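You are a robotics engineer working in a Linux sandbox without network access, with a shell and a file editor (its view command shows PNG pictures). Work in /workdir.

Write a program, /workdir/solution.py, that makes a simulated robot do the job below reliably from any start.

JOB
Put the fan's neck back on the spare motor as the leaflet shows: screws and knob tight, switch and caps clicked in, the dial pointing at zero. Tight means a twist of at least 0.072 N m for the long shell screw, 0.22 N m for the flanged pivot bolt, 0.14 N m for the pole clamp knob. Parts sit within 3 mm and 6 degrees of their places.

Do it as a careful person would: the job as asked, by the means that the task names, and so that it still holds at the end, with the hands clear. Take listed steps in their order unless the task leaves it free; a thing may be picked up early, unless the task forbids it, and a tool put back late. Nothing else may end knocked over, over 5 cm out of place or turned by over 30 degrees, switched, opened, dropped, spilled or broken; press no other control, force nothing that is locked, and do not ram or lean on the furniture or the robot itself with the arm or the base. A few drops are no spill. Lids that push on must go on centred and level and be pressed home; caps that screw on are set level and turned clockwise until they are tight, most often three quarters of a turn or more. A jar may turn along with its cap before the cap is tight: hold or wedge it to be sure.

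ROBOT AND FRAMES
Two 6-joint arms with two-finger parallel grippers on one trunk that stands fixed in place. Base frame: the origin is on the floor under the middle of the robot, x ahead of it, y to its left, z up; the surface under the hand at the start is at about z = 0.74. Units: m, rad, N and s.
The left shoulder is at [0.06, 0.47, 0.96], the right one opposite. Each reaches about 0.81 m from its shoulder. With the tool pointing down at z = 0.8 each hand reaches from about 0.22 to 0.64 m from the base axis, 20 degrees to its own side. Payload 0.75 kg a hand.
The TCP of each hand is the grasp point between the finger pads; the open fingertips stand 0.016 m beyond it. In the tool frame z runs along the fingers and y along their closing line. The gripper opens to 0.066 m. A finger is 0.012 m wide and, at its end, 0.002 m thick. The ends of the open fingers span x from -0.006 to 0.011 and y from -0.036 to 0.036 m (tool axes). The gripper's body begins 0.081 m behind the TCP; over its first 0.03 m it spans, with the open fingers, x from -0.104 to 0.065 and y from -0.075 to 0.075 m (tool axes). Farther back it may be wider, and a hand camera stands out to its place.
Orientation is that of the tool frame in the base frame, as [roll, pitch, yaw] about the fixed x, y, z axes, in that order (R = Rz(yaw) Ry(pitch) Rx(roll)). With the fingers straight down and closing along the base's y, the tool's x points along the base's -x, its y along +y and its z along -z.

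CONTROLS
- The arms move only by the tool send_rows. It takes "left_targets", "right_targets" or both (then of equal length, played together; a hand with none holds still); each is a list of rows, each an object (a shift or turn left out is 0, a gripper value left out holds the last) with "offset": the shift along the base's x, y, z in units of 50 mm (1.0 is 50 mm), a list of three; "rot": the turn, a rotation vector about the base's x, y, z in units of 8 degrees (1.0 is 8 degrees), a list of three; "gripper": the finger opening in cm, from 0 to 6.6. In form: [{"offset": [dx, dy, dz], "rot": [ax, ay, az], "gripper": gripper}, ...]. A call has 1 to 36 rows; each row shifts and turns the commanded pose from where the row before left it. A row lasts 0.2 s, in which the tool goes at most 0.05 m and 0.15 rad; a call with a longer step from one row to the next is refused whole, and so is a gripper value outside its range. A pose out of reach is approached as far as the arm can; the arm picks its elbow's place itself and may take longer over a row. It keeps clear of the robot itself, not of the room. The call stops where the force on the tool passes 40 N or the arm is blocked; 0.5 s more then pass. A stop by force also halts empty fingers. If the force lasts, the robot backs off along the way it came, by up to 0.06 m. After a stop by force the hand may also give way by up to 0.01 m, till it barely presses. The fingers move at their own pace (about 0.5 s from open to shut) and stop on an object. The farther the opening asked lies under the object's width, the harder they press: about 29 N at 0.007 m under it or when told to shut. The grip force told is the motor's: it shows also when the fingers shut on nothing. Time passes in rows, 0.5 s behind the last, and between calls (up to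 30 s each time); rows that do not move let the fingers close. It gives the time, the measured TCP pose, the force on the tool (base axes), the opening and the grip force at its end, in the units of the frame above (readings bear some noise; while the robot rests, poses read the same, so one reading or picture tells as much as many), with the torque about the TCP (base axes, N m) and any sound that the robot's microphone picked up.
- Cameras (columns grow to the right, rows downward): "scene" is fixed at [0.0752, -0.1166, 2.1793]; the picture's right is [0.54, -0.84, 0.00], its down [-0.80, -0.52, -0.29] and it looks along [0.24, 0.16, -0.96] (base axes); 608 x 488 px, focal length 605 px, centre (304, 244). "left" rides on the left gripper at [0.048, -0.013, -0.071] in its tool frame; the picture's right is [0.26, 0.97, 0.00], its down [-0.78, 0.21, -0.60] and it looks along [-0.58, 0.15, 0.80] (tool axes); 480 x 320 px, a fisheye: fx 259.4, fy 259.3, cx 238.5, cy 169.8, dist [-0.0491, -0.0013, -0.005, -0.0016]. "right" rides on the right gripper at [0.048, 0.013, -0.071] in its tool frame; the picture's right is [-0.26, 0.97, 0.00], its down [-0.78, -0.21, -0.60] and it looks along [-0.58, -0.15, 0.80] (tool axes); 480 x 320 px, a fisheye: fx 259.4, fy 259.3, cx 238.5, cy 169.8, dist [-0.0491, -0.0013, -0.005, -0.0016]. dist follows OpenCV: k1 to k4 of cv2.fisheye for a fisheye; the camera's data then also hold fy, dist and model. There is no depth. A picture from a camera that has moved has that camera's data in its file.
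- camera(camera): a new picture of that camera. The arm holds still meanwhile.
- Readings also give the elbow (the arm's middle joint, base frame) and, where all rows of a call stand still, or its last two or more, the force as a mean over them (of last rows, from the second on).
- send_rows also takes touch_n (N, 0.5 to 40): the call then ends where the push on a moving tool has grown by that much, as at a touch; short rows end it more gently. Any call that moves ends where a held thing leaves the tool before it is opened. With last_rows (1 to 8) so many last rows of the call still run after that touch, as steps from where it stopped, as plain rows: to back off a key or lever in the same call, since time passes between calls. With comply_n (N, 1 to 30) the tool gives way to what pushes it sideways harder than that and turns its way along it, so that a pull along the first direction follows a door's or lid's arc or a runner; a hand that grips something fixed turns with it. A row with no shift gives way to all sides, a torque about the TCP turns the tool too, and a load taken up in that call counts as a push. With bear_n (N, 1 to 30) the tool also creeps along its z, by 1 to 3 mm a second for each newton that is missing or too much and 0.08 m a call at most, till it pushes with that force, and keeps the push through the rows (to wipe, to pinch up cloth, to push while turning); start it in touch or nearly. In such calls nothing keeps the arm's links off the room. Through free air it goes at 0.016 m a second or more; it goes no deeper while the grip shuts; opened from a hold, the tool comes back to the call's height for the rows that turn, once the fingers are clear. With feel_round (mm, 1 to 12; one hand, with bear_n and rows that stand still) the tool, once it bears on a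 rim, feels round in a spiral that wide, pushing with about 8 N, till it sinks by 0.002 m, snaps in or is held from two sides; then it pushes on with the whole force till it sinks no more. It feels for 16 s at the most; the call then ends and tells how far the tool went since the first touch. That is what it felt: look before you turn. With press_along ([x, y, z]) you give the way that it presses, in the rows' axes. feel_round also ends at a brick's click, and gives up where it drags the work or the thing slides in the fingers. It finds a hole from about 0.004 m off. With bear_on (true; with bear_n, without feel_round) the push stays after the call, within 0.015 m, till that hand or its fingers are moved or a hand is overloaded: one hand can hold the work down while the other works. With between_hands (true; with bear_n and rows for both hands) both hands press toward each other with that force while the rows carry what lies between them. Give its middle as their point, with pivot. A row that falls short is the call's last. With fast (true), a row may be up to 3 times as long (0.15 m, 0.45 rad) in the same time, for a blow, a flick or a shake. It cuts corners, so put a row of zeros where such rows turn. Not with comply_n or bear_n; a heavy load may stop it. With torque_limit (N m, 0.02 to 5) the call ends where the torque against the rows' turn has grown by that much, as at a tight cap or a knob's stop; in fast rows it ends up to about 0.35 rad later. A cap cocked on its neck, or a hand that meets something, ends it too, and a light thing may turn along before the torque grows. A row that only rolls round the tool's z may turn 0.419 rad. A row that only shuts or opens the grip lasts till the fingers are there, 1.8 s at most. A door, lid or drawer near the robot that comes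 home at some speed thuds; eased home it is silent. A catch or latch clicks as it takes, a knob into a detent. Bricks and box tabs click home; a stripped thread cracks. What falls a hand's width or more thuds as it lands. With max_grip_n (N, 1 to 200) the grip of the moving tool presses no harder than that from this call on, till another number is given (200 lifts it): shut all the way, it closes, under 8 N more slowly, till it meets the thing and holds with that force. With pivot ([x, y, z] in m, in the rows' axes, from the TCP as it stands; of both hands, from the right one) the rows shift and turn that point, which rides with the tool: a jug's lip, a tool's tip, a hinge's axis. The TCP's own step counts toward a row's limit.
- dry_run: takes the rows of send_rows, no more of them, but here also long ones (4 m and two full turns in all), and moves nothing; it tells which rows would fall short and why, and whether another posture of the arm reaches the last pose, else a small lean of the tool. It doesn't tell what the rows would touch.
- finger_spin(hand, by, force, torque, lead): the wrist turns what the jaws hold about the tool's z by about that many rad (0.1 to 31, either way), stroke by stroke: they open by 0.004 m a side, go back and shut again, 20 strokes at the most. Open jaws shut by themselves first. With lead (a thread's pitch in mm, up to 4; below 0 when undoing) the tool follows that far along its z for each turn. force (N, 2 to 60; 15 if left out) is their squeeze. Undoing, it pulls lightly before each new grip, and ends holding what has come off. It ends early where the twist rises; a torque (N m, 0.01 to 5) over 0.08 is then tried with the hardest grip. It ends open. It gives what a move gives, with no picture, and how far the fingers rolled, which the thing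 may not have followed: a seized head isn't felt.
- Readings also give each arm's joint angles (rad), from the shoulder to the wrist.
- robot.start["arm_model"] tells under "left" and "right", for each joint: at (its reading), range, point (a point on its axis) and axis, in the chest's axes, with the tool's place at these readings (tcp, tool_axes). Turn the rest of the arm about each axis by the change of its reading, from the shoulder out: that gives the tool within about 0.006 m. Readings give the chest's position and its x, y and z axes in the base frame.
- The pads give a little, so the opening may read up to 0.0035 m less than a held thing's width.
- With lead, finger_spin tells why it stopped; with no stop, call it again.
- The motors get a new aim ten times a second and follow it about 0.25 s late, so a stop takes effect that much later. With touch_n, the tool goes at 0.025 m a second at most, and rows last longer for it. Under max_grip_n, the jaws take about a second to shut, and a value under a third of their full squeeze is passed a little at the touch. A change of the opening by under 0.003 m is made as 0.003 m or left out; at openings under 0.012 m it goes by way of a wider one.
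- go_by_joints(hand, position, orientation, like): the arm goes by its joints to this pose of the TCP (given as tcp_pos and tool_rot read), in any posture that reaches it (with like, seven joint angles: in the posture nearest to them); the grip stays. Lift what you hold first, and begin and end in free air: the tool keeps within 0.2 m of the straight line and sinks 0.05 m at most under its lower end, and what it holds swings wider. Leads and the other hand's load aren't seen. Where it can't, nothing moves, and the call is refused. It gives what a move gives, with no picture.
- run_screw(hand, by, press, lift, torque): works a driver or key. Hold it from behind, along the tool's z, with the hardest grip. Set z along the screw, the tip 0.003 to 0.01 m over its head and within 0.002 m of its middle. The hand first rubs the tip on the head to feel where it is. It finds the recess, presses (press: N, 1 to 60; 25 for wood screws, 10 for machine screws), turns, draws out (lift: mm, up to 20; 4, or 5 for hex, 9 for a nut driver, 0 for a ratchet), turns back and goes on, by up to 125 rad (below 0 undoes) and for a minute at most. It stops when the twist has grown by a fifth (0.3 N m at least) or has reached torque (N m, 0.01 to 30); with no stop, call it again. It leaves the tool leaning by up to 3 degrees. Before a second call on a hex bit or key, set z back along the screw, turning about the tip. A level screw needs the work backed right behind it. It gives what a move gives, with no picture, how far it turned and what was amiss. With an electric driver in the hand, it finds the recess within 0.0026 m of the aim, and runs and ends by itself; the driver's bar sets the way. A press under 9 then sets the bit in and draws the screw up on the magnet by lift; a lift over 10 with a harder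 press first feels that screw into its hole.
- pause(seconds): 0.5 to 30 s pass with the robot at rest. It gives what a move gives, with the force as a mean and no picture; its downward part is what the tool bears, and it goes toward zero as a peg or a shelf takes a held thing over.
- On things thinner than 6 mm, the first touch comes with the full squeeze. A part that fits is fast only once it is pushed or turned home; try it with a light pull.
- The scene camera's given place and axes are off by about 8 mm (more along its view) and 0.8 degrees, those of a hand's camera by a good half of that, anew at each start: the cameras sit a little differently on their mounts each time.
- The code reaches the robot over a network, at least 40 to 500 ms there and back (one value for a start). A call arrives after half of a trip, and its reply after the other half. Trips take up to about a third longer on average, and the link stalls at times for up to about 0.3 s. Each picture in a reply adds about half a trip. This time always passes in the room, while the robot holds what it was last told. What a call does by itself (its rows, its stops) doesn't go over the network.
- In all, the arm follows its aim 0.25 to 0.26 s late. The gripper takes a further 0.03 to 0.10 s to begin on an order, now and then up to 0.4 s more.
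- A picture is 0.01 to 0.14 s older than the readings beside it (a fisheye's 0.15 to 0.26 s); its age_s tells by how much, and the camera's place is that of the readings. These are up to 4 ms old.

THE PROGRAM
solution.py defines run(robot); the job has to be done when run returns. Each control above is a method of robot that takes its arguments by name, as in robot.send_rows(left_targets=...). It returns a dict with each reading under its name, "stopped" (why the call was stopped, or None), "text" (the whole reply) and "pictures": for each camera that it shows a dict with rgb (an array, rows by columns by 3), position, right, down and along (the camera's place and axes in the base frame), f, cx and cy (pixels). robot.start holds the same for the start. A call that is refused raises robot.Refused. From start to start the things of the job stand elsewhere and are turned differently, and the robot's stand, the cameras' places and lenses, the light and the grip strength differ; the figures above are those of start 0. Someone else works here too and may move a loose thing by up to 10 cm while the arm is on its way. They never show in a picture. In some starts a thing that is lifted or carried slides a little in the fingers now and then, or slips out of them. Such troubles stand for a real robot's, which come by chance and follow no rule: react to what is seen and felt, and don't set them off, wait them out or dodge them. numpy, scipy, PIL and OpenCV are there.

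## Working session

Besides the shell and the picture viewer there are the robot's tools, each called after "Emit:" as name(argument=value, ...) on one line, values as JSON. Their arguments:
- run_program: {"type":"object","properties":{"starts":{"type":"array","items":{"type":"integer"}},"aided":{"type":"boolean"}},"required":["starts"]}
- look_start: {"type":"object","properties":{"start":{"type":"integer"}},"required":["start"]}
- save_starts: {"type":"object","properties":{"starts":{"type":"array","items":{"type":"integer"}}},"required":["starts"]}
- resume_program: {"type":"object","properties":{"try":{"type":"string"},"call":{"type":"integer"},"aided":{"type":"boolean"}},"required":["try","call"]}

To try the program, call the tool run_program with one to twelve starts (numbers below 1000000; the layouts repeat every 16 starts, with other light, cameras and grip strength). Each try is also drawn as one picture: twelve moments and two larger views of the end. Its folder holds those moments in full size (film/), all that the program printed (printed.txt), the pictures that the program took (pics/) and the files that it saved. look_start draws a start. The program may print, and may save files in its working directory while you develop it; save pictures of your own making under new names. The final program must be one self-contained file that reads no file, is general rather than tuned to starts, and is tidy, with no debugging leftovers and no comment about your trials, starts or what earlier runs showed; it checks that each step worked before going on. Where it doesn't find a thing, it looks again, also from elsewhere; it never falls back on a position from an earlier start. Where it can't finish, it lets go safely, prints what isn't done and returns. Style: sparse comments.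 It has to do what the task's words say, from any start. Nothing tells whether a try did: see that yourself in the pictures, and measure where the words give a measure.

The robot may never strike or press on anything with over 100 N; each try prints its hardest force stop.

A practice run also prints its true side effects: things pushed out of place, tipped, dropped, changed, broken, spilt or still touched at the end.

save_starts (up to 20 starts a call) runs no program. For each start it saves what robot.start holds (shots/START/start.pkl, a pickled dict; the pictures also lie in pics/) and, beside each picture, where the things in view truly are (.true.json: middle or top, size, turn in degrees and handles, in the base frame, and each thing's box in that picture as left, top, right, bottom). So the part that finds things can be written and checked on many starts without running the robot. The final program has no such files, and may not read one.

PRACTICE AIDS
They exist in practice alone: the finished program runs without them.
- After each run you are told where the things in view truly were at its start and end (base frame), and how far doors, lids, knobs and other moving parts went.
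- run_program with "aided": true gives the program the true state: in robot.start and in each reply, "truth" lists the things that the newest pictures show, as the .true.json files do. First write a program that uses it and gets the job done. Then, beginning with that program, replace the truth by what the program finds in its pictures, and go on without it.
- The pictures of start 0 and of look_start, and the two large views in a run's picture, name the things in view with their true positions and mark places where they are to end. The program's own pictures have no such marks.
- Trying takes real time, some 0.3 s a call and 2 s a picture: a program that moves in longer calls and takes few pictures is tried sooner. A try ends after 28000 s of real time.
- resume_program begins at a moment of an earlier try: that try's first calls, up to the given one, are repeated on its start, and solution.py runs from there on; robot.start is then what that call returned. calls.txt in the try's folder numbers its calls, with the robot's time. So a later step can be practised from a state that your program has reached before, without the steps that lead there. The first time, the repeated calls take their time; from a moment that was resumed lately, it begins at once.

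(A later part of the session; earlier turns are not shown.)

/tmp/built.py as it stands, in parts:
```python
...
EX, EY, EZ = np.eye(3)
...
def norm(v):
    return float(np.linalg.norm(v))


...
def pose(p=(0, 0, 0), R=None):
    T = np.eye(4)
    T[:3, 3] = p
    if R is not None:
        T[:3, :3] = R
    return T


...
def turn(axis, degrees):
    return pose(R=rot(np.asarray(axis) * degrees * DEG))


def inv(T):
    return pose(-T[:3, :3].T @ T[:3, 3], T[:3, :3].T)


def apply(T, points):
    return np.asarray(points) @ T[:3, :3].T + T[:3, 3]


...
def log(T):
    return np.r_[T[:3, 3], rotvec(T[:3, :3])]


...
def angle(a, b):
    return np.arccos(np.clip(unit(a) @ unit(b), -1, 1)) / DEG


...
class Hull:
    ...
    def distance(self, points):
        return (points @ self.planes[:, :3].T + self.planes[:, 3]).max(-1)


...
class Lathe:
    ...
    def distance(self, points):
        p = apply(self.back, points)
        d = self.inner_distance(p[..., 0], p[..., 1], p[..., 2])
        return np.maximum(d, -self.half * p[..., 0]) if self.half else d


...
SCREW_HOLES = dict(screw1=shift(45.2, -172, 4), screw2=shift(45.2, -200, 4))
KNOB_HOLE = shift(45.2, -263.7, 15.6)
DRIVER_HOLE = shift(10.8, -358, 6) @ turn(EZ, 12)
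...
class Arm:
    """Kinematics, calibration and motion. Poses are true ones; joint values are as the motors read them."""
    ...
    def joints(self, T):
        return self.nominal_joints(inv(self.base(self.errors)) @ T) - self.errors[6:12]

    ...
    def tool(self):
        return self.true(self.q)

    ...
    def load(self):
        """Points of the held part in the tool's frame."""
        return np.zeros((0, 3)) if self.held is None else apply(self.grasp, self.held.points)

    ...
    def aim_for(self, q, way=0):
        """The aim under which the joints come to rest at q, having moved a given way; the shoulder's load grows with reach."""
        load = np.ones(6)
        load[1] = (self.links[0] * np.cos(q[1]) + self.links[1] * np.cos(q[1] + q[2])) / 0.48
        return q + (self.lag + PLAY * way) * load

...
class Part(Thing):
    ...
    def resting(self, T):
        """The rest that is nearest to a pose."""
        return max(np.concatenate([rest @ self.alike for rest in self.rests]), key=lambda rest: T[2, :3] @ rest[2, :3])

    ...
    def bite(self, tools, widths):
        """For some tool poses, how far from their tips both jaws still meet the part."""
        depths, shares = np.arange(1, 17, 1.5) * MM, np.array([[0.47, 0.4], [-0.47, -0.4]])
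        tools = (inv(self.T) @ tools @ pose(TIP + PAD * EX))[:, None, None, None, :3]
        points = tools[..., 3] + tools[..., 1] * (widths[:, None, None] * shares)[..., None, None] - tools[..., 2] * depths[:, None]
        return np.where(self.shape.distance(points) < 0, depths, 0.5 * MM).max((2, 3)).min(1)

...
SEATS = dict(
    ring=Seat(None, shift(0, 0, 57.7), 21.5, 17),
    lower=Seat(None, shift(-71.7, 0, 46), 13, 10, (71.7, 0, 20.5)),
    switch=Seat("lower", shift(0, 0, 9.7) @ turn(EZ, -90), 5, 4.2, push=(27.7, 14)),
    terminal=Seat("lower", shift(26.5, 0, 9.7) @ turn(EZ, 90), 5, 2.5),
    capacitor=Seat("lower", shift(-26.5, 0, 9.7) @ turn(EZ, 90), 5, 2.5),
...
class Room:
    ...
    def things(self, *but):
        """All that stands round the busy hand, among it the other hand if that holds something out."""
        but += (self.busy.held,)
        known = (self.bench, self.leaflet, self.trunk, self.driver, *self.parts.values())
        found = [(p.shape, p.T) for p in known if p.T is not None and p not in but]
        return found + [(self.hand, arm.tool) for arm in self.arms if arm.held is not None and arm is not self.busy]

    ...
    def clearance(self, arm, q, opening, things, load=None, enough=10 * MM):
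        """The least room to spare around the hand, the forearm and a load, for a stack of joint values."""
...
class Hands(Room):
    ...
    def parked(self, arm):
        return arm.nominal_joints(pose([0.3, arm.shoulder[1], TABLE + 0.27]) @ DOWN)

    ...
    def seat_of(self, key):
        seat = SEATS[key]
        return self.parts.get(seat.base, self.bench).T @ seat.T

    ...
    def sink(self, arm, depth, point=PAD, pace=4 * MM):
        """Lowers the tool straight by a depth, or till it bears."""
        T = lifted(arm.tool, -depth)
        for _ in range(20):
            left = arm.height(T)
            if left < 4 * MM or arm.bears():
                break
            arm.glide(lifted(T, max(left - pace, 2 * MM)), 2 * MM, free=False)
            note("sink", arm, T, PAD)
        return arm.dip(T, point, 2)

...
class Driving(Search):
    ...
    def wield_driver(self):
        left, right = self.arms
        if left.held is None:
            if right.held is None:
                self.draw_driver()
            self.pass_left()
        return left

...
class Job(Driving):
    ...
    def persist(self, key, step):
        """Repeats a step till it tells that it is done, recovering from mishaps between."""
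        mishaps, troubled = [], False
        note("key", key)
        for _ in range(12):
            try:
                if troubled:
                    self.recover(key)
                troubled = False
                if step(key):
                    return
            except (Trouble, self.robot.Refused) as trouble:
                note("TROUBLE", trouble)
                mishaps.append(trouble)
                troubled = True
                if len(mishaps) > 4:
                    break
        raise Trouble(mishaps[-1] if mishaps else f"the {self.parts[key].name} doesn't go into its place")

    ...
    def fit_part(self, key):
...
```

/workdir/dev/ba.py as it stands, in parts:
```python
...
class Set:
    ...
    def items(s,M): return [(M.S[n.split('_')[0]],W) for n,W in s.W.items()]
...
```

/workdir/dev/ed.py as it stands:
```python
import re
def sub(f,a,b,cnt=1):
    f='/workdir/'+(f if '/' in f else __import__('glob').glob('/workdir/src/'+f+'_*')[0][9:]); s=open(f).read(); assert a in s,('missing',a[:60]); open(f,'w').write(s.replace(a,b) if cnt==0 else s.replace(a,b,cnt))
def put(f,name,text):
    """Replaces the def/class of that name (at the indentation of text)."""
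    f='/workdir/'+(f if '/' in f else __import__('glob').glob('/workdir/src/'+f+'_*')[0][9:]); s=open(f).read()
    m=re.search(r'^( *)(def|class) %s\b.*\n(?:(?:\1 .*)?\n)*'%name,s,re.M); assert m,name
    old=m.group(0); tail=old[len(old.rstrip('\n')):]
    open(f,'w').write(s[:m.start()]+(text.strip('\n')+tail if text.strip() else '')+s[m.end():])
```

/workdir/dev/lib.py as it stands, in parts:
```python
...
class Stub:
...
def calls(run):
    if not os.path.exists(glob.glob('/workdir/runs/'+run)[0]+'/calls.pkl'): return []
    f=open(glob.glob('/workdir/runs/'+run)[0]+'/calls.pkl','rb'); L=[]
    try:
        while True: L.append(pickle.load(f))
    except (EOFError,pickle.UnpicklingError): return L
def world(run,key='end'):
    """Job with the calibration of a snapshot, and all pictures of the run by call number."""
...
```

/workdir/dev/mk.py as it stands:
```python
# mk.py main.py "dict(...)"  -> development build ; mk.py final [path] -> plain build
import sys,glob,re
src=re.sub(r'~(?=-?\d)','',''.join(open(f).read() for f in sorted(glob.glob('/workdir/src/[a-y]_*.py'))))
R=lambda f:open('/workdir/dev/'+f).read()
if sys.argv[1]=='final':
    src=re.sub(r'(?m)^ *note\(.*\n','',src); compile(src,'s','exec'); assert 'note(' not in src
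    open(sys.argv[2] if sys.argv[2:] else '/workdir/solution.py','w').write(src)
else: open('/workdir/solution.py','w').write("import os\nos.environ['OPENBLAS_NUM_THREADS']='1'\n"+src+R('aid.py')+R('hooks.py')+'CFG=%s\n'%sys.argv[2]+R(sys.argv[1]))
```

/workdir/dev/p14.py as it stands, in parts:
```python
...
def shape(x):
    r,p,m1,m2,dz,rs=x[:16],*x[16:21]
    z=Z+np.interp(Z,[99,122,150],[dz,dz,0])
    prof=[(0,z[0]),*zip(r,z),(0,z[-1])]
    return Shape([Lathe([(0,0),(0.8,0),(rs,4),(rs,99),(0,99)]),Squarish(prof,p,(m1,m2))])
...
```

View /workdir/v/z16.png

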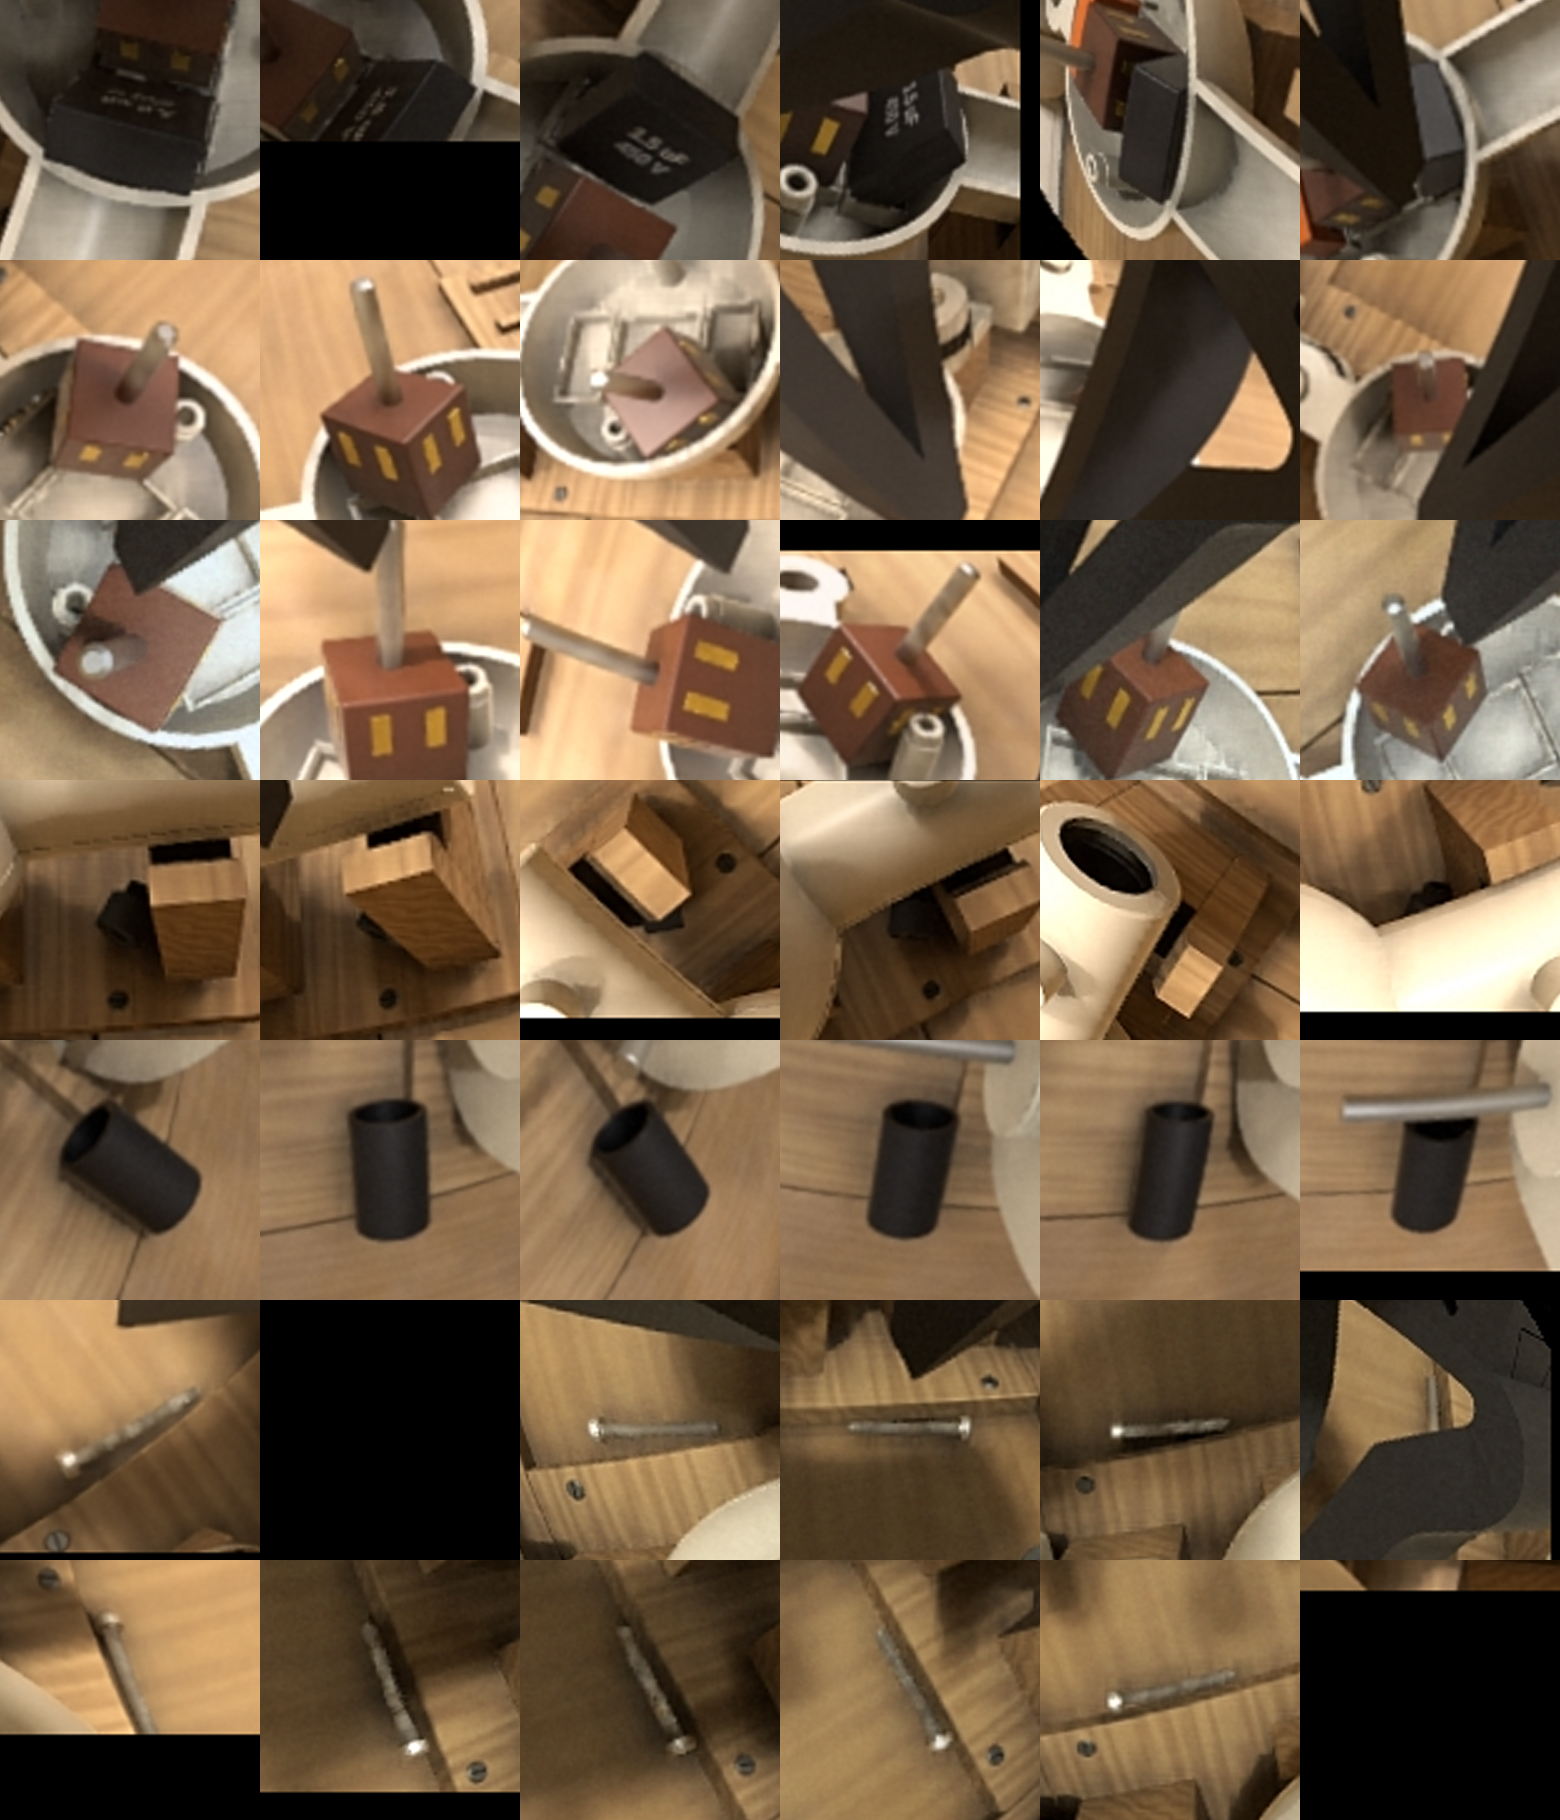

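```bash
cd /workdir; W=150 dev/L 050_start400 "^631 " "^74[0-9] " "peak" | head -24; echo; W=150 dev/L 050_start413 "^88[0-9] " "^91[0-9] " "peak" | head -14; echo;  W=150 dev/L 050_start414 "^1010 " "^1049 " "peak" | head -14; echo; W=150 dev/L 050_start404 "STEP bush" "^1102 " "peak" | head
```

```text
631 935s rack 0.17 73
631 935s rummaged [np.float32(0.54), np.float32(0.49), np.float32(0.49)]
637 953s rack 0.11 230
637 953s route left shell screw 4.86 left via tilt 19 slope 12 w 8 open 18
643 975s refine left shell screw n 124 score 0.28 moved -0.9,0.6,-0.1 -0.1,0.1,2.6 est-true -0.7,1.1,0.9 tilt 87/86 yaw -148/37.0
650 982s settled -0.1,-0.5,6.0 rot 0.1,-0.9,-0.4 F 13.1,-13.8,-2.3 w 22.0 z 25.1
658 990s gripped -1.7,-1.5,0.1 rot 0.6,-0.7,-0.7 F -10.9,11.5,5.8 w 7.9 z 19.1
660 991s grasp left shell screw n 124 score 0.27 moved 0.5,0.2,0.6 0.9,0.8,-1.2 est-true -1.1,-0.5,1.5 tilt 91/86 yaw -135/35.0
664 1001s settled 0.8,-1.2,4.0 rot -0.8,-0.8,-0.0 F -3.6,3.9,5.0 w 7.9 z 23.3
670 1007s refine left shell screw n 139 score 0.33 moved 1.2,-0.5,-0.0 -0.0,-0.0,0.5 est-true 1.0,-1.5,0.5 tilt 87/86 yaw -135/122.0
670 1007s route left shell screw 2.81 left direct tilt 42 slope -0 w 8 open 15
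673 1013s refine left shell screw n 120 score 0.38 moved -0.3,1.1,0.1 0.0,-0.0,0.0 est-true 0.7,-0.3,0.6 tilt 87/86 yaw -135/122.0
675 1016s settled 0.6,-0.2,5.3 rot -0.1,-0.7,-0.1 F -7.4,3.1,6.2 w 24.5 z 20.5
679 1020s gripped 3.3,-1.0,-0.1 rot -0.1,-0.7,0.1 F -5.5,0.9,4.8 w 0.0 z 15.2
679 1020s TROUBLE the left shell screw isn't in the fingers
691 1041s rack 0.06 21
691 1041s rummaged [np.float32(1.05), np.float32(1.05), np.float32(1.05)]
699 1070s rack 0.15 169
699 1070s rummaged [np.float32(1.0), np.float32(1.0), np.float32(1.0)]
699 1070s route left shell screw 0.86 left via tilt 3 slope 0 w 5 open 12
706 1092s refine left shell screw n 135 score 0.31 moved 0.6,-1.9,-0.0 -0.1,-0.0,2.5 est-true 0.1,-1.5,0.4 tilt 87/87 yaw -165/-77.0
711 1097s settled 0.1,-0.1,4.2 rot -0.5,-0.5,-0.1 F -3.2,4.7,0.6 w 20.5 z 22.1
716 1102s TEXT stopped in row 1 (left hand): the force on the tool passed its limit at 67 N (the readings are from after the stop); the commanded pose
717 1103s TROUBLE the left arm was stopped

884 1408s stroke q5 -2.69 w 7.8 Fz 0 1.2,-0.2,-0.6 tw -0.02 [0.439, -0.007, 0.831] 25.00
890 1420s stroke q5 -2.70 w 7.8 Fz 6 1.1,-0.0,-0.1 tw -0.02 [0.439, -0.006, 0.83] 85.00
900 1435s TEXT stopped in row 1 (right hand): the held thing left the tool; the commanded pose is now the measured one
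901 1436s TROUBLE the right arm was stopped
904 1440s STEP turn_screw2 real 1904 cpu 160
908 1442s refine upper shell n 466 score 0.43 moved 0.2,-0.3,-0.0 -0.0,0.1,0.1 est-true 0.2,0.3,-0.0 tilt 0/0 yaw 0/-89.0
910 1445s settled -0.4,-0.5,-1.5 rot -0.2,0.3,0.1 F 2.9,5.1,2.8 w 17.1 z 129.3


1074 1846s STEP bush real 2335 cpu 246
1074 1846s route cord bush inf left direct tilt 0 slope 0 w 16 open 23
1074 1846s TROUBLE there is no way to take the cord bush
1087 1873s route cord bush 0.09 left direct tilt 8 slope 0 w 16 open 23
1091 1879s refine cord bush n 109 score 0.58 moved -0.1,0.0,-0.0 0.1,0.1,0.0 est-true -0.2,0.7,-0.5 tilt 0/0 yaw -90/-175.0
1095 1885s settled -0.4,0.2,5.2 rot -0.2,-0.1,-0.2 F 1.5,-0.5,-1.1 w 32.2 z 30.3
1101 1890s gripped 0.9,-0.2,0.5 rot -0.0,0.0,-0.2 F -4.7,4.2,3.9 w 9.5 z 25.6
1102 1892s DROP bush 21.7,-89.6,60.1
```

```bash
cd /workdir; grep -A3 "^711 " runs/050_start400/log.txt | cut -c1-400; sed -n '712,718p' runs/050_start400/calls.txt | cut -c1-250; cd dev; python - <<'EOF'
from lib import *
for n,name,k,r in calls('050_start400'):
    if 711<=n<=718 and 'clock' in r: print(n,name,[x.get('gripper') for x in k.get('left_targets',[])],np.array(r['left_tcp_pos'])*1e3,r['left_width'],r['left_contact_force'],r['left_finger_force'])
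EOF
cd ..; grep -l "passed its limit" runs/04[0-4]*/log.txt runs/050*/log.txt | while read f; do echo $f $(grep -o "^.*passed its limit at [0-9]* N" $f | sed 's/.*Fz-\?[0-9]*;//' | awk '{print $1, $(NF-1)}'); done
```

```text
711 1097s settled 0.1,-0.1,4.2 rot -0.5,-0.5,-0.1 F -3.2,4.7,0.6 w 20.5 z 22.1
   s 1.7,-1.6,2.8 Fz5;   s 1.0,-0.8,1.7 Fz6;   s 1.3,-1.2,1.8 Fz6;   s 1.3,-1.2,1.8 Fz9;716 1102s TEXT stopped in row 1 (left hand): the force on the tool passed its limit at 67 N (the readings are from after the stop); the commanded pose is now the measured one
717 1103s TROUBLE the left arm was stopped
732 1136s rack 0.00 0
712 1098.2 s go_by_joints
713 1099.0 s go_by_joints
714 1099.8 s go_by_joints
715 1100.7 s go_by_joints
716 1101.7 s send_rows
717 1102.6 s go_by_joints
718 1103.7 s send_rows
711 go_by_joints [] [308.7 206.8 763.1] 0.0205 [-3.2, 4.7, 0.6] 0.1
712 go_by_joints [] [308.8 206.9 761.4] 0.0205 [0.1, 0.2, 5.1] 0.0
713 go_by_joints [] [308.3 207.5 760.4] 0.0205 [-5.1, 6.0, 6.1] 0.0
714 go_by_joints [] [308.4 207.4 760.4] 0.0205 [-3.5, 3.9, 6.2] 0.1
715 go_by_joints [] [308.4 207.4 760.4] 0.0205 [-4.3, 4.7, 9.3] 0.0
716 send_rows [0.0] [309.7 206.  761.5] 0.0 [1.3, -1.7, 2.0] 22.5
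717 go_by_joints [] [309.7 206.  761.6] 0.0 [0.2, 0.2, 0.9] 22.4
718 send_rows [1.4000000000000001] [309.4 205.5 761.9] 0.014 [-2.8, 2.9, -0.5] 0.0
runs/040_start173/log.txt 1040 128 1094 98
runs/040_start213/log.txt 157 48 180 56 199 46 217 52
runs/041_start170/log.txt 392 40
runs/041_start177/log.txt 224 40 226 50
runs/041_start188/log.txt 324 40 327 40 330 40 857 40
runs/041_start229/log.txt 906 40
runs/042_start183/log.txt 1346 40
runs/042_start190/log.txt 2200 40
runs/042_start194/log.txt 970 40
runs/042_start204/log.txt 136 40
runs/043_start199/log.txt 1207 44
runs/050_start400/log.txt 716 67
```

```bash
cd /workdir/dev; export OMP_NUM_THREADS=1 OPENBLAS_NUM_THREADS=1; cat z12.py; python - <<'EOF'
import glob,cv2,numpy as np,re
R={}
for d in glob.glob('/workdir/shots/*')+glob.glob('/workdir/runs/0[345]*'):
    s=int(re.findall(r'(\d+)(?:_\w+)?$',d.replace('_start','/'))[0]) if 'shots' in d else int(re.findall(r'start(\d+)',d)[0])
    for side in('left','right'):
        f=glob.glob(d+'/pics/000_%s.png'%side)
        if f:
            im=cv2.imread(f[0]); g=cv2.cvtColor(im,cv2.COLOR_BGR2GRAY); R[s,side]=((im.max(2)>250).mean(),np.median(g),cv2.Laplacian(cv2.GaussianBlur(g,(0,0),1),5).std(),'run' if 'runs' in d else R.get((s,side),(0,0,0,''))[3])
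print(len(R))
for i,name in enumerate(('sat','median')):
    L=sorted(R.items(),key=lambda kv:-kv[1][i]); print(name,[(k[0],k[1][0],round(float(v[i]),2),v[3]) for k,v in L[:16]])
print('dark',[(k[0],k[1][0],round(float(v[1]),2),v[3]) for k,v in L[::-1][:16]])
EOF
```

```text
# saturation per run and camera
import glob,pickle,numpy as np,cv2,os
rows=[]
def sat(rgb):
    c=rgb[30:290,130:350].astype(int); lit=c.max(2)>110
    return (c[...,1][lit]>=250).mean(),(c.min(2)[lit]>=250).mean(),np.median(c[...,1][lit])
for d in sorted(glob.glob('/workdir/runs/0[2-4]*_start*')):
    P={'left':[],'right':[]}
    if os.path.exists(d+'/calls.pkl'):
        f=open(d+'/calls.pkl','rb')
        try:
            if pickle.load(f)[0]!=0: continue
            for _ in range(40):
                n,name,k,r=pickle.load(f)
                if name=='camera' and k['camera'] in P: P[k['camera']].append(r['pictures'][k['camera']]['rgb'])
        except Exception: pass
    else:
        for s in P: P[s]=[cv2.imread(f)[:,:,::-1] for f in sorted(glob.glob(d+'/pics/0[0-5]?_%s.png'%s))[1:5]]
    for s in P:
        if len(P[s])>=3: rows.append((*np.mean([sat(p) for p in P[s][:4]],0),os.path.basename(d),s))
rows.sort(reverse=True); print(len(rows))
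for r in rows[:14]+rows[len(rows)//2:len(rows)//2+1]+sorted(rows,key=lambda r:r[2])[:4]: print('%.2f %.2f %.0f %s %s'%r)
346
sat [(306, 'l', 0.64, 'run'), (197, 'r', 0.26, 'run'), (1044, 'r', 0.24, ''), (4, 'r', 0.21, ''), (1074, 'l', 0.2, ''), (1014, 'r', 0.18, ''), (183, 'r', 0.17, 'run'), (1059, 'r', 0.15, ''), (400, 'r', 0.14, 'run'), (1067, 'r', 0.13, ''), (1014, 'l', 0.13, ''), (1015, 'r', 0.12, ''), (1035, 'r', 0.12, ''), (213, 'l', 0.11, 'run'), (300, 'l', 0.11, 'run'), (10, 'l', 0.11, '')]
median [(306, 'l', 246.0, 'run'), (4, 'r', 183.0, ''), (1044, 'r', 182.0, ''), (197, 'r', 178.0, 'run'), (205, 'r', 171.0, 'run'), (183, 'r', 170.0, 'run'), (1015, 'r', 168.0, ''), (1059, 'r', 166.0, ''), (1032, 'r', 166.0, ''), (400, 'r', 164.0, 'run'), (1074, 'r', 162.0, ''), (1064, 'r', 161.0, ''), (11, 'r', 161.0, ''), (1218, 'r', 161.0, ''), (306, 'r', 160.0, 'run'), (300, 'r', 160.0, 'run')]
dark [(190, 'l', 85.0, 'run'), (402, 'l', 87.0, 'run'), (1045, 'l', 88.0, ''), (1218, 'l', 89.0, ''), (1018, 'r', 89.0, ''), (1090, 'r', 93.0, ''), (1048, 'l', 94.0, ''), (1186, 'l', 95.0, ''), (1068, 'l', 95.0, ''), (1025, 'l', 97.0, ''), (14, 'r', 97.0, ''), (170, 'l', 98.0, 'run'), (1038, 'l', 98.0, ''), (1052, 'l', 98.0, ''), (1046, 'l', 98.0, ''), (404, 'l', 99.0, 'run')]
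```

```bash
cd /workdir/dev; export OMP_NUM_THREADS=1 OPENBLAS_NUM_THREADS=1; cat > /tmp/e1.py <<'EOF'
from ed import *
sub('j','''        for _ in range(12):
            try:
                if troubled:''','''        for _ in range(20):
            try:
                if troubled:''')
sub('j','''                mishaps.append(trouble)
                troubled = True
                if len(mishaps) > 4:''','''                mishaps.append(str(trouble))
                troubled = True
                if len(mishaps) > 9 or mishaps.count(mishaps[-1]) > 4:''')
EOF
PYTHONPATH=.:$PYTHONPATH python /tmp/e1.py; cat t8.py | head -20; cat > z17.py <<'EOF'
# real layouts as believed after the survey -> /workdir/cases/layouts.pkl
from lib import *
out={}
for d in sorted(glob.glob('/workdir/runs/0[45]*/state_ring.pkl'),reverse=True):
    s=int(d.split('start')[1].split('/')[0]); S=pickle.load(open(d,'rb'))
    if s%16 not in out and all(v[0] is not None for v in S['parts'].values()): out[s%16]=(d,S['bench'],{k:v[0] for k,v in S['parts'].items()},S['leaflet'])
pickle.dump(out,open('/workdir/cases/layouts.pkl','wb')); print(sorted(out))
job,P=world('050_start400','ring') if 0 else (Job(Stub(S['start'])),None)
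for k,p in job.parts.items():
    if k.startswith('screw'): continue
    rel=np.array([apply(inv(b)@T[k],p.shape.middle) for d,b,T,l in out.values()])*1e3; ab=np.array([apply(T[k],p.shape.middle) for d,b,T,l in out.values()])
    reach=np.minimum(*(np.hypot(ab[:,0]-.06,ab[:,1]-y) for y in(.47,-.47)))
    gaps=[];
    for d,b,T,l in out.values():
        job.bench.T=b; gaps.append([job.distance(apply(T[k],p.points),th,0.1).min()*1e3 for th in([(q.shape,T[kk]) for kk,q in job.parts.items() if q is not p],[(job.bench.shape,b)])])
    gaps=np.array(gaps)
    print('%-10s x %4.0f..%4.0f y %4.0f..%4.0f | abs x %.2f..%.2f y %.2f..%.2f reach<%.3f | gap parts %s bench %s tilts %s'%(k,rel[:,0].min(),rel[:,0].max(),rel[:,1].min(),rel[:,1].max(),ab[:,0].min(),ab[:,0].max(),ab[:,1].min(),ab[:,1].max(),reach.max(),np.sort(gaps[:,0])[[0,2,8]].round(),np.sort(gaps[:,1])[[0,2,8]].round(),sorted(set(int(round(angle(T[k][:3,2],EZ),-1)) for d,b,T,l in out.values()))))
EOF
python z17.py
```

```text
# t8.py run:state:key ... : route in a recorded state
from lib import *
for a in sys.argv[1:]:
    run,st,key=a.split(':'); room,P=world(run,st); p=room.parts[key]
    for a_ in room.arms: a_.held=None
    for i in range(3):
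        t0=time.time(); t,stops=room.route(p,lifted(room.seat_of(key),SEATS[key].drop)@p.turns)
        if not np.isfinite(t.cost): print(a,'inf'); continue
        q=t.arm.joints(t.tool[None])
        print(a,'%.1f'%t.cost,t.arm.side,'via' if stops else 'direct','tilt %.0f az %.0f slope %.0f w %.0f open %.0f bite %.1f spare %.1f q4 %.2f q5 %.1f'%(angle(t.tool[:3,2],-EZ),heading(t.tool[:3,2]),t.tool[2,1]/DEG,p.widths[t.grip]*1e3,t.opening*1e3,p.bite(t.tool[None],p.widths[[t.grip]])[0]*1e3,room.clearance(t.arm,q,t.opening,room.things(p))[0]*1e3,q[0,4],q[0,5]),(apply(t.tool,PAD)-apply(p.T,p.shape.middle))*1e3,'%.1fs'%(time.time()-t0))
[0, 1, 2, 3, 4, 5, 6, 7, 8, 9, 10, 11, 12, 13, 14, 15]
ring       x -214.. 185 y -479.. -98 | abs x 0.28..0.68 y -0.35..0.14 reach<0.643 | gap parts [ 7. 29. 54.] bench [ 7. 26. 38.] tilts [0]
lower      x -154..  70 y  114.. 188 | abs x 0.34..0.59 y 0.17..0.47 reach<0.526 | gap parts [30. 43. 55.] bench [ 7.  9. 49.] tilts [0]
switch     x  -48..   8 y -176.. -62 | abs x 0.42..0.52 y -0.09..0.20 reach<0.616 | gap parts [ 7. 29. 35.] bench [ 1.  7. 29.] tilts [0, 90]
terminal   x -221.. 141 y -483..  90 | abs x 0.29..0.65 y -0.20..0.22 reach<0.661 | gap parts [20. 29. 58.] bench [ 6. 14. 36.] tilts [0]
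capacitor  x -208.. 118 y -436.. 188 | abs x 0.27..0.61 y -0.40..0.48 reach<0.685 | gap parts [26. 33. 52.] bench [ 1.  6. 28.] tilts [0]
sleeve     x -228.. 153 y -514.. 182 | abs x 0.26..0.65 y -0.38..0.42 reach<0.725 | gap parts [19. 29. 53.] bench [ 3.  6. 36.] tilts [90]
upper      x -163.. -37 y  322.. 429 | abs x 0.31..0.47 y 0.38..0.65 reach<0.432 | gap parts [42. 46. 93.] bench [100. 100. 100.] tilts [0]
washer     x -243.. -67 y -359..-192 | abs x 0.24..0.44 y -0.33..0.06 reach<0.567 | gap parts [21. 26. 42.] bench [ 1. 19. 24.] tilts [0, 20]
bolt       x -205.. 150 y -389..  -6 | abs x 0.26..0.65 y -0.27..0.15 reach<0.659 | gap parts [ 4. 20. 38.] bench [-2.  3.  8.] tilts [70, 80, 180]
bush       x -250..  22 y -446.. -64 | abs x 0.26..0.52 y -0.26..0.22 reach<0.654 | gap parts [19. 27. 63.] bench [ 0.  3. 29.] tilts [0]
cap        x -241.. -58 y -462..-198 | abs x 0.27..0.45 y -0.33..0.08 reach<0.557 | gap parts [ 4. 34. 53.] bench [16. 24. 35.] tilts [0]
knob       x  -43.. 140 y -342..-217 | abs x 0.45..0.65 y -0.26..0.09 reach<0.742 | gap parts [ 2. 29. 52.] bench [-11.  22.  35.] tilts [0, 10, 150, 180]
dial       x -146..  21 y -432..-172 | abs x 0.37..0.51 y -0.27..0.11 reach<0.594 | gap parts [ 1. 27. 36.] bench [11. 21. 41.] tilts [0]
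```

```bash
cd /workdir/dev; export OMP_NUM_THREADS=1 OPENBLAS_NUM_THREADS=1; cat > synth.py <<'EOF'
# synth.py first last : kinematic run of the job on made-up layouts
import lib,traceback
from lib import *
LAY=pickle.load(open('/workdir/cases/layouts.pkl','rb')); S0=pickle.load(open('/workdir/runs/050_start400/state_ring.pkl','rb'))
REACHES=dict(sleeve=.73,knob=.745)
class F: score=.5; count=100
class R(Stub):
    def send_rows(s,**k):
        for side in('left','right'):
            for r in k.get(side+'_targets',[]):
                if 'gripper' in r: s.job.arms[side=='right'].width=r['gripper']/100 or s.job.W
    def go_by_joints(s,**k): pass
def mv(a,aim,reply,mend=True): a.aim=aim; a.q=aim-(a.aim_for(aim,a.way)-aim); a.force=np.zeros(3)
Arm.moved=mv
class Dry(Job):
    W=.02
    def look(s,arm): return None
    def refine(s,*a,**k): return F
    def check_grasp(s,*a): pass
    def check_seat(s,*a): return []
    def seated(s,*a): return True
    def press(s,arm,*a): arm.clicked=True
    def twirl(s,key): return True
    def drive(s,key): s.W=.027; s.wield_driver(); return True
    def regain(s,part): s.log.append('regain')
    def take(s,part,t):
        s.W=part.widths[t.grip]; spare=s.clearance(t.arm,t.arm.joints(t.tool[None]),t.opening,s.things(part))[0]*1e3
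        if t.cost>6 or spare<-1: s.log.append('%s:c%.0f sp%.0f b%.1f'%(part.name.split()[-1],t.cost,spare,part.bite(t.tool[None],part.widths[[t.grip]])[0]*1e3))
        s.takes+=1; super().take(part,t)
def make(seed):
    rng=np.random.default_rng(seed); job=Dry(R(S0['start'])); job.robot.job=job; job.log=[]; job.takes=0
    _,B,_,L=LAY[rng.integers(16)]; job.bench.T,job.leaflet.T,job.driver.T=B,L,B@DRIVER_HOLE
    for a in job.arms: a.q=a.aim=job.parked(a)
    for k,h in SCREW_HOLES.items(): job.parts[k].T=B@h
    for k in 'lower upper switch washer cap dial knob sleeve ring terminal capacitor bolt bush'.split():
        p=job.parts[k]; rel=np.array([apply(inv(b)@T[k],p.shape.middle)[:2] for d,b,T,l in LAY.values()])
        for _ in range(3000):
            i=rng.integers(16); _,b,T,_=LAY[i]
            if k=='knob' and norm((inv(b)@T[k]-KNOB_HOLE)[:3,3])<.005: cand=B@KNOB_HOLE; break
            xy=np.clip(rel[rng.integers(16)]+rng.normal(0,.03,2),rel.min(0)-.005,rel.max(0)+.005); m=apply(B,[*xy,0])
            if m[0]<.235 or min(np.hypot(m[0]-.06,m[1]-y) for y in(.47,-.47))>REACHES.get(k,.69): continue
            rest=turn(EZ,rng.uniform(0,360))@p.resting(T[k]); cand=pose(m-apply(rest,p.shape.middle)*[1,1,0])@rest; pts=apply(cand,p.points)
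            if job.distance(pts,[(q.shape,q.T) for q in job.parts.values() if q.T is not None]).min()>.02 and job.distance(pts+.001*EZ,[(job.bench.shape,B),(job.leaflet.shape,L),(job.driver.shape,job.driver.T)]).min()>.004: break
        else: return None
        p.T=cand
    return job
if __name__=='__main__':
  for seed in (range(int(sys.argv[1]),int(sys.argv[2])) if sys.argv[1]!='=' else map(int,sys.argv[2:])):
    job=make(seed); t0=time.time()
    if job is None: continue
    def note(what,*a):
        if what=='TROUBLE': job.log.append('T:'+str(a[0]))
    lib.note=note
    for k in SEATS:
        try: job.fit_part(k)
        except Exception as e:
            p=job.parts[k]; job.log.append('FAILED %s %s at %s'%(k,e if isinstance(e,Trouble) else traceback.format_exc(),(apply(inv(job.bench.T)@p.T,p.shape.middle)*1e3).round()))
            for a in job.arms: a.held=None; a.q=a.aim=job.parked(a)
            p.T,p.fitted=job.seat_of(k),True; job.driver.T=job.bench.T@DRIVER_HOLE
    print(seed,job.bench.T[:2,3],'takes',job.takes,'%.0fs'%(time.time()-t0),' | '.join(job.log),flush=True)
EOF
timeout 550 python synth.py 0 3 > /tmp/s0.txt 2>&1 & timeout 550 python synth.py 3 6 > /tmp/s1.txt 2>&1; wait; cat /tmp/s0.txt /tmp/s1.txt | cut -c1-600
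```

```text
0 [0.5  0.03] takes 18 40s 
1 [0.51 0.24] takes 20 47s knob:c6 sp1 b4.0
2 [0.5  0.03] takes 21 56s 
3 [0.52 0.18] takes 22 63s 
4 [0.52 0.29] takes 16 29s 
5 [0.51 0.07] takes 24 70s 
```

```bash
cd /workdir/dev; export OMP_NUM_THREADS=1 OPENBLAS_NUM_THREADS=1; python mk.py m_job.py "dict(limit=9000, calls=900)"; rm -rf ../src_051; cp -r ../src ../src_051; nohup nice -n 15 python synth.py 6 76 > /tmp/synth1.txt 2>&1 &
sleep 2; free -m
```

```text
               total        used        free      shared  buff/cache   available
Mem:            3984         481        3176          13         608        3503
Swap:              0           0           0
```

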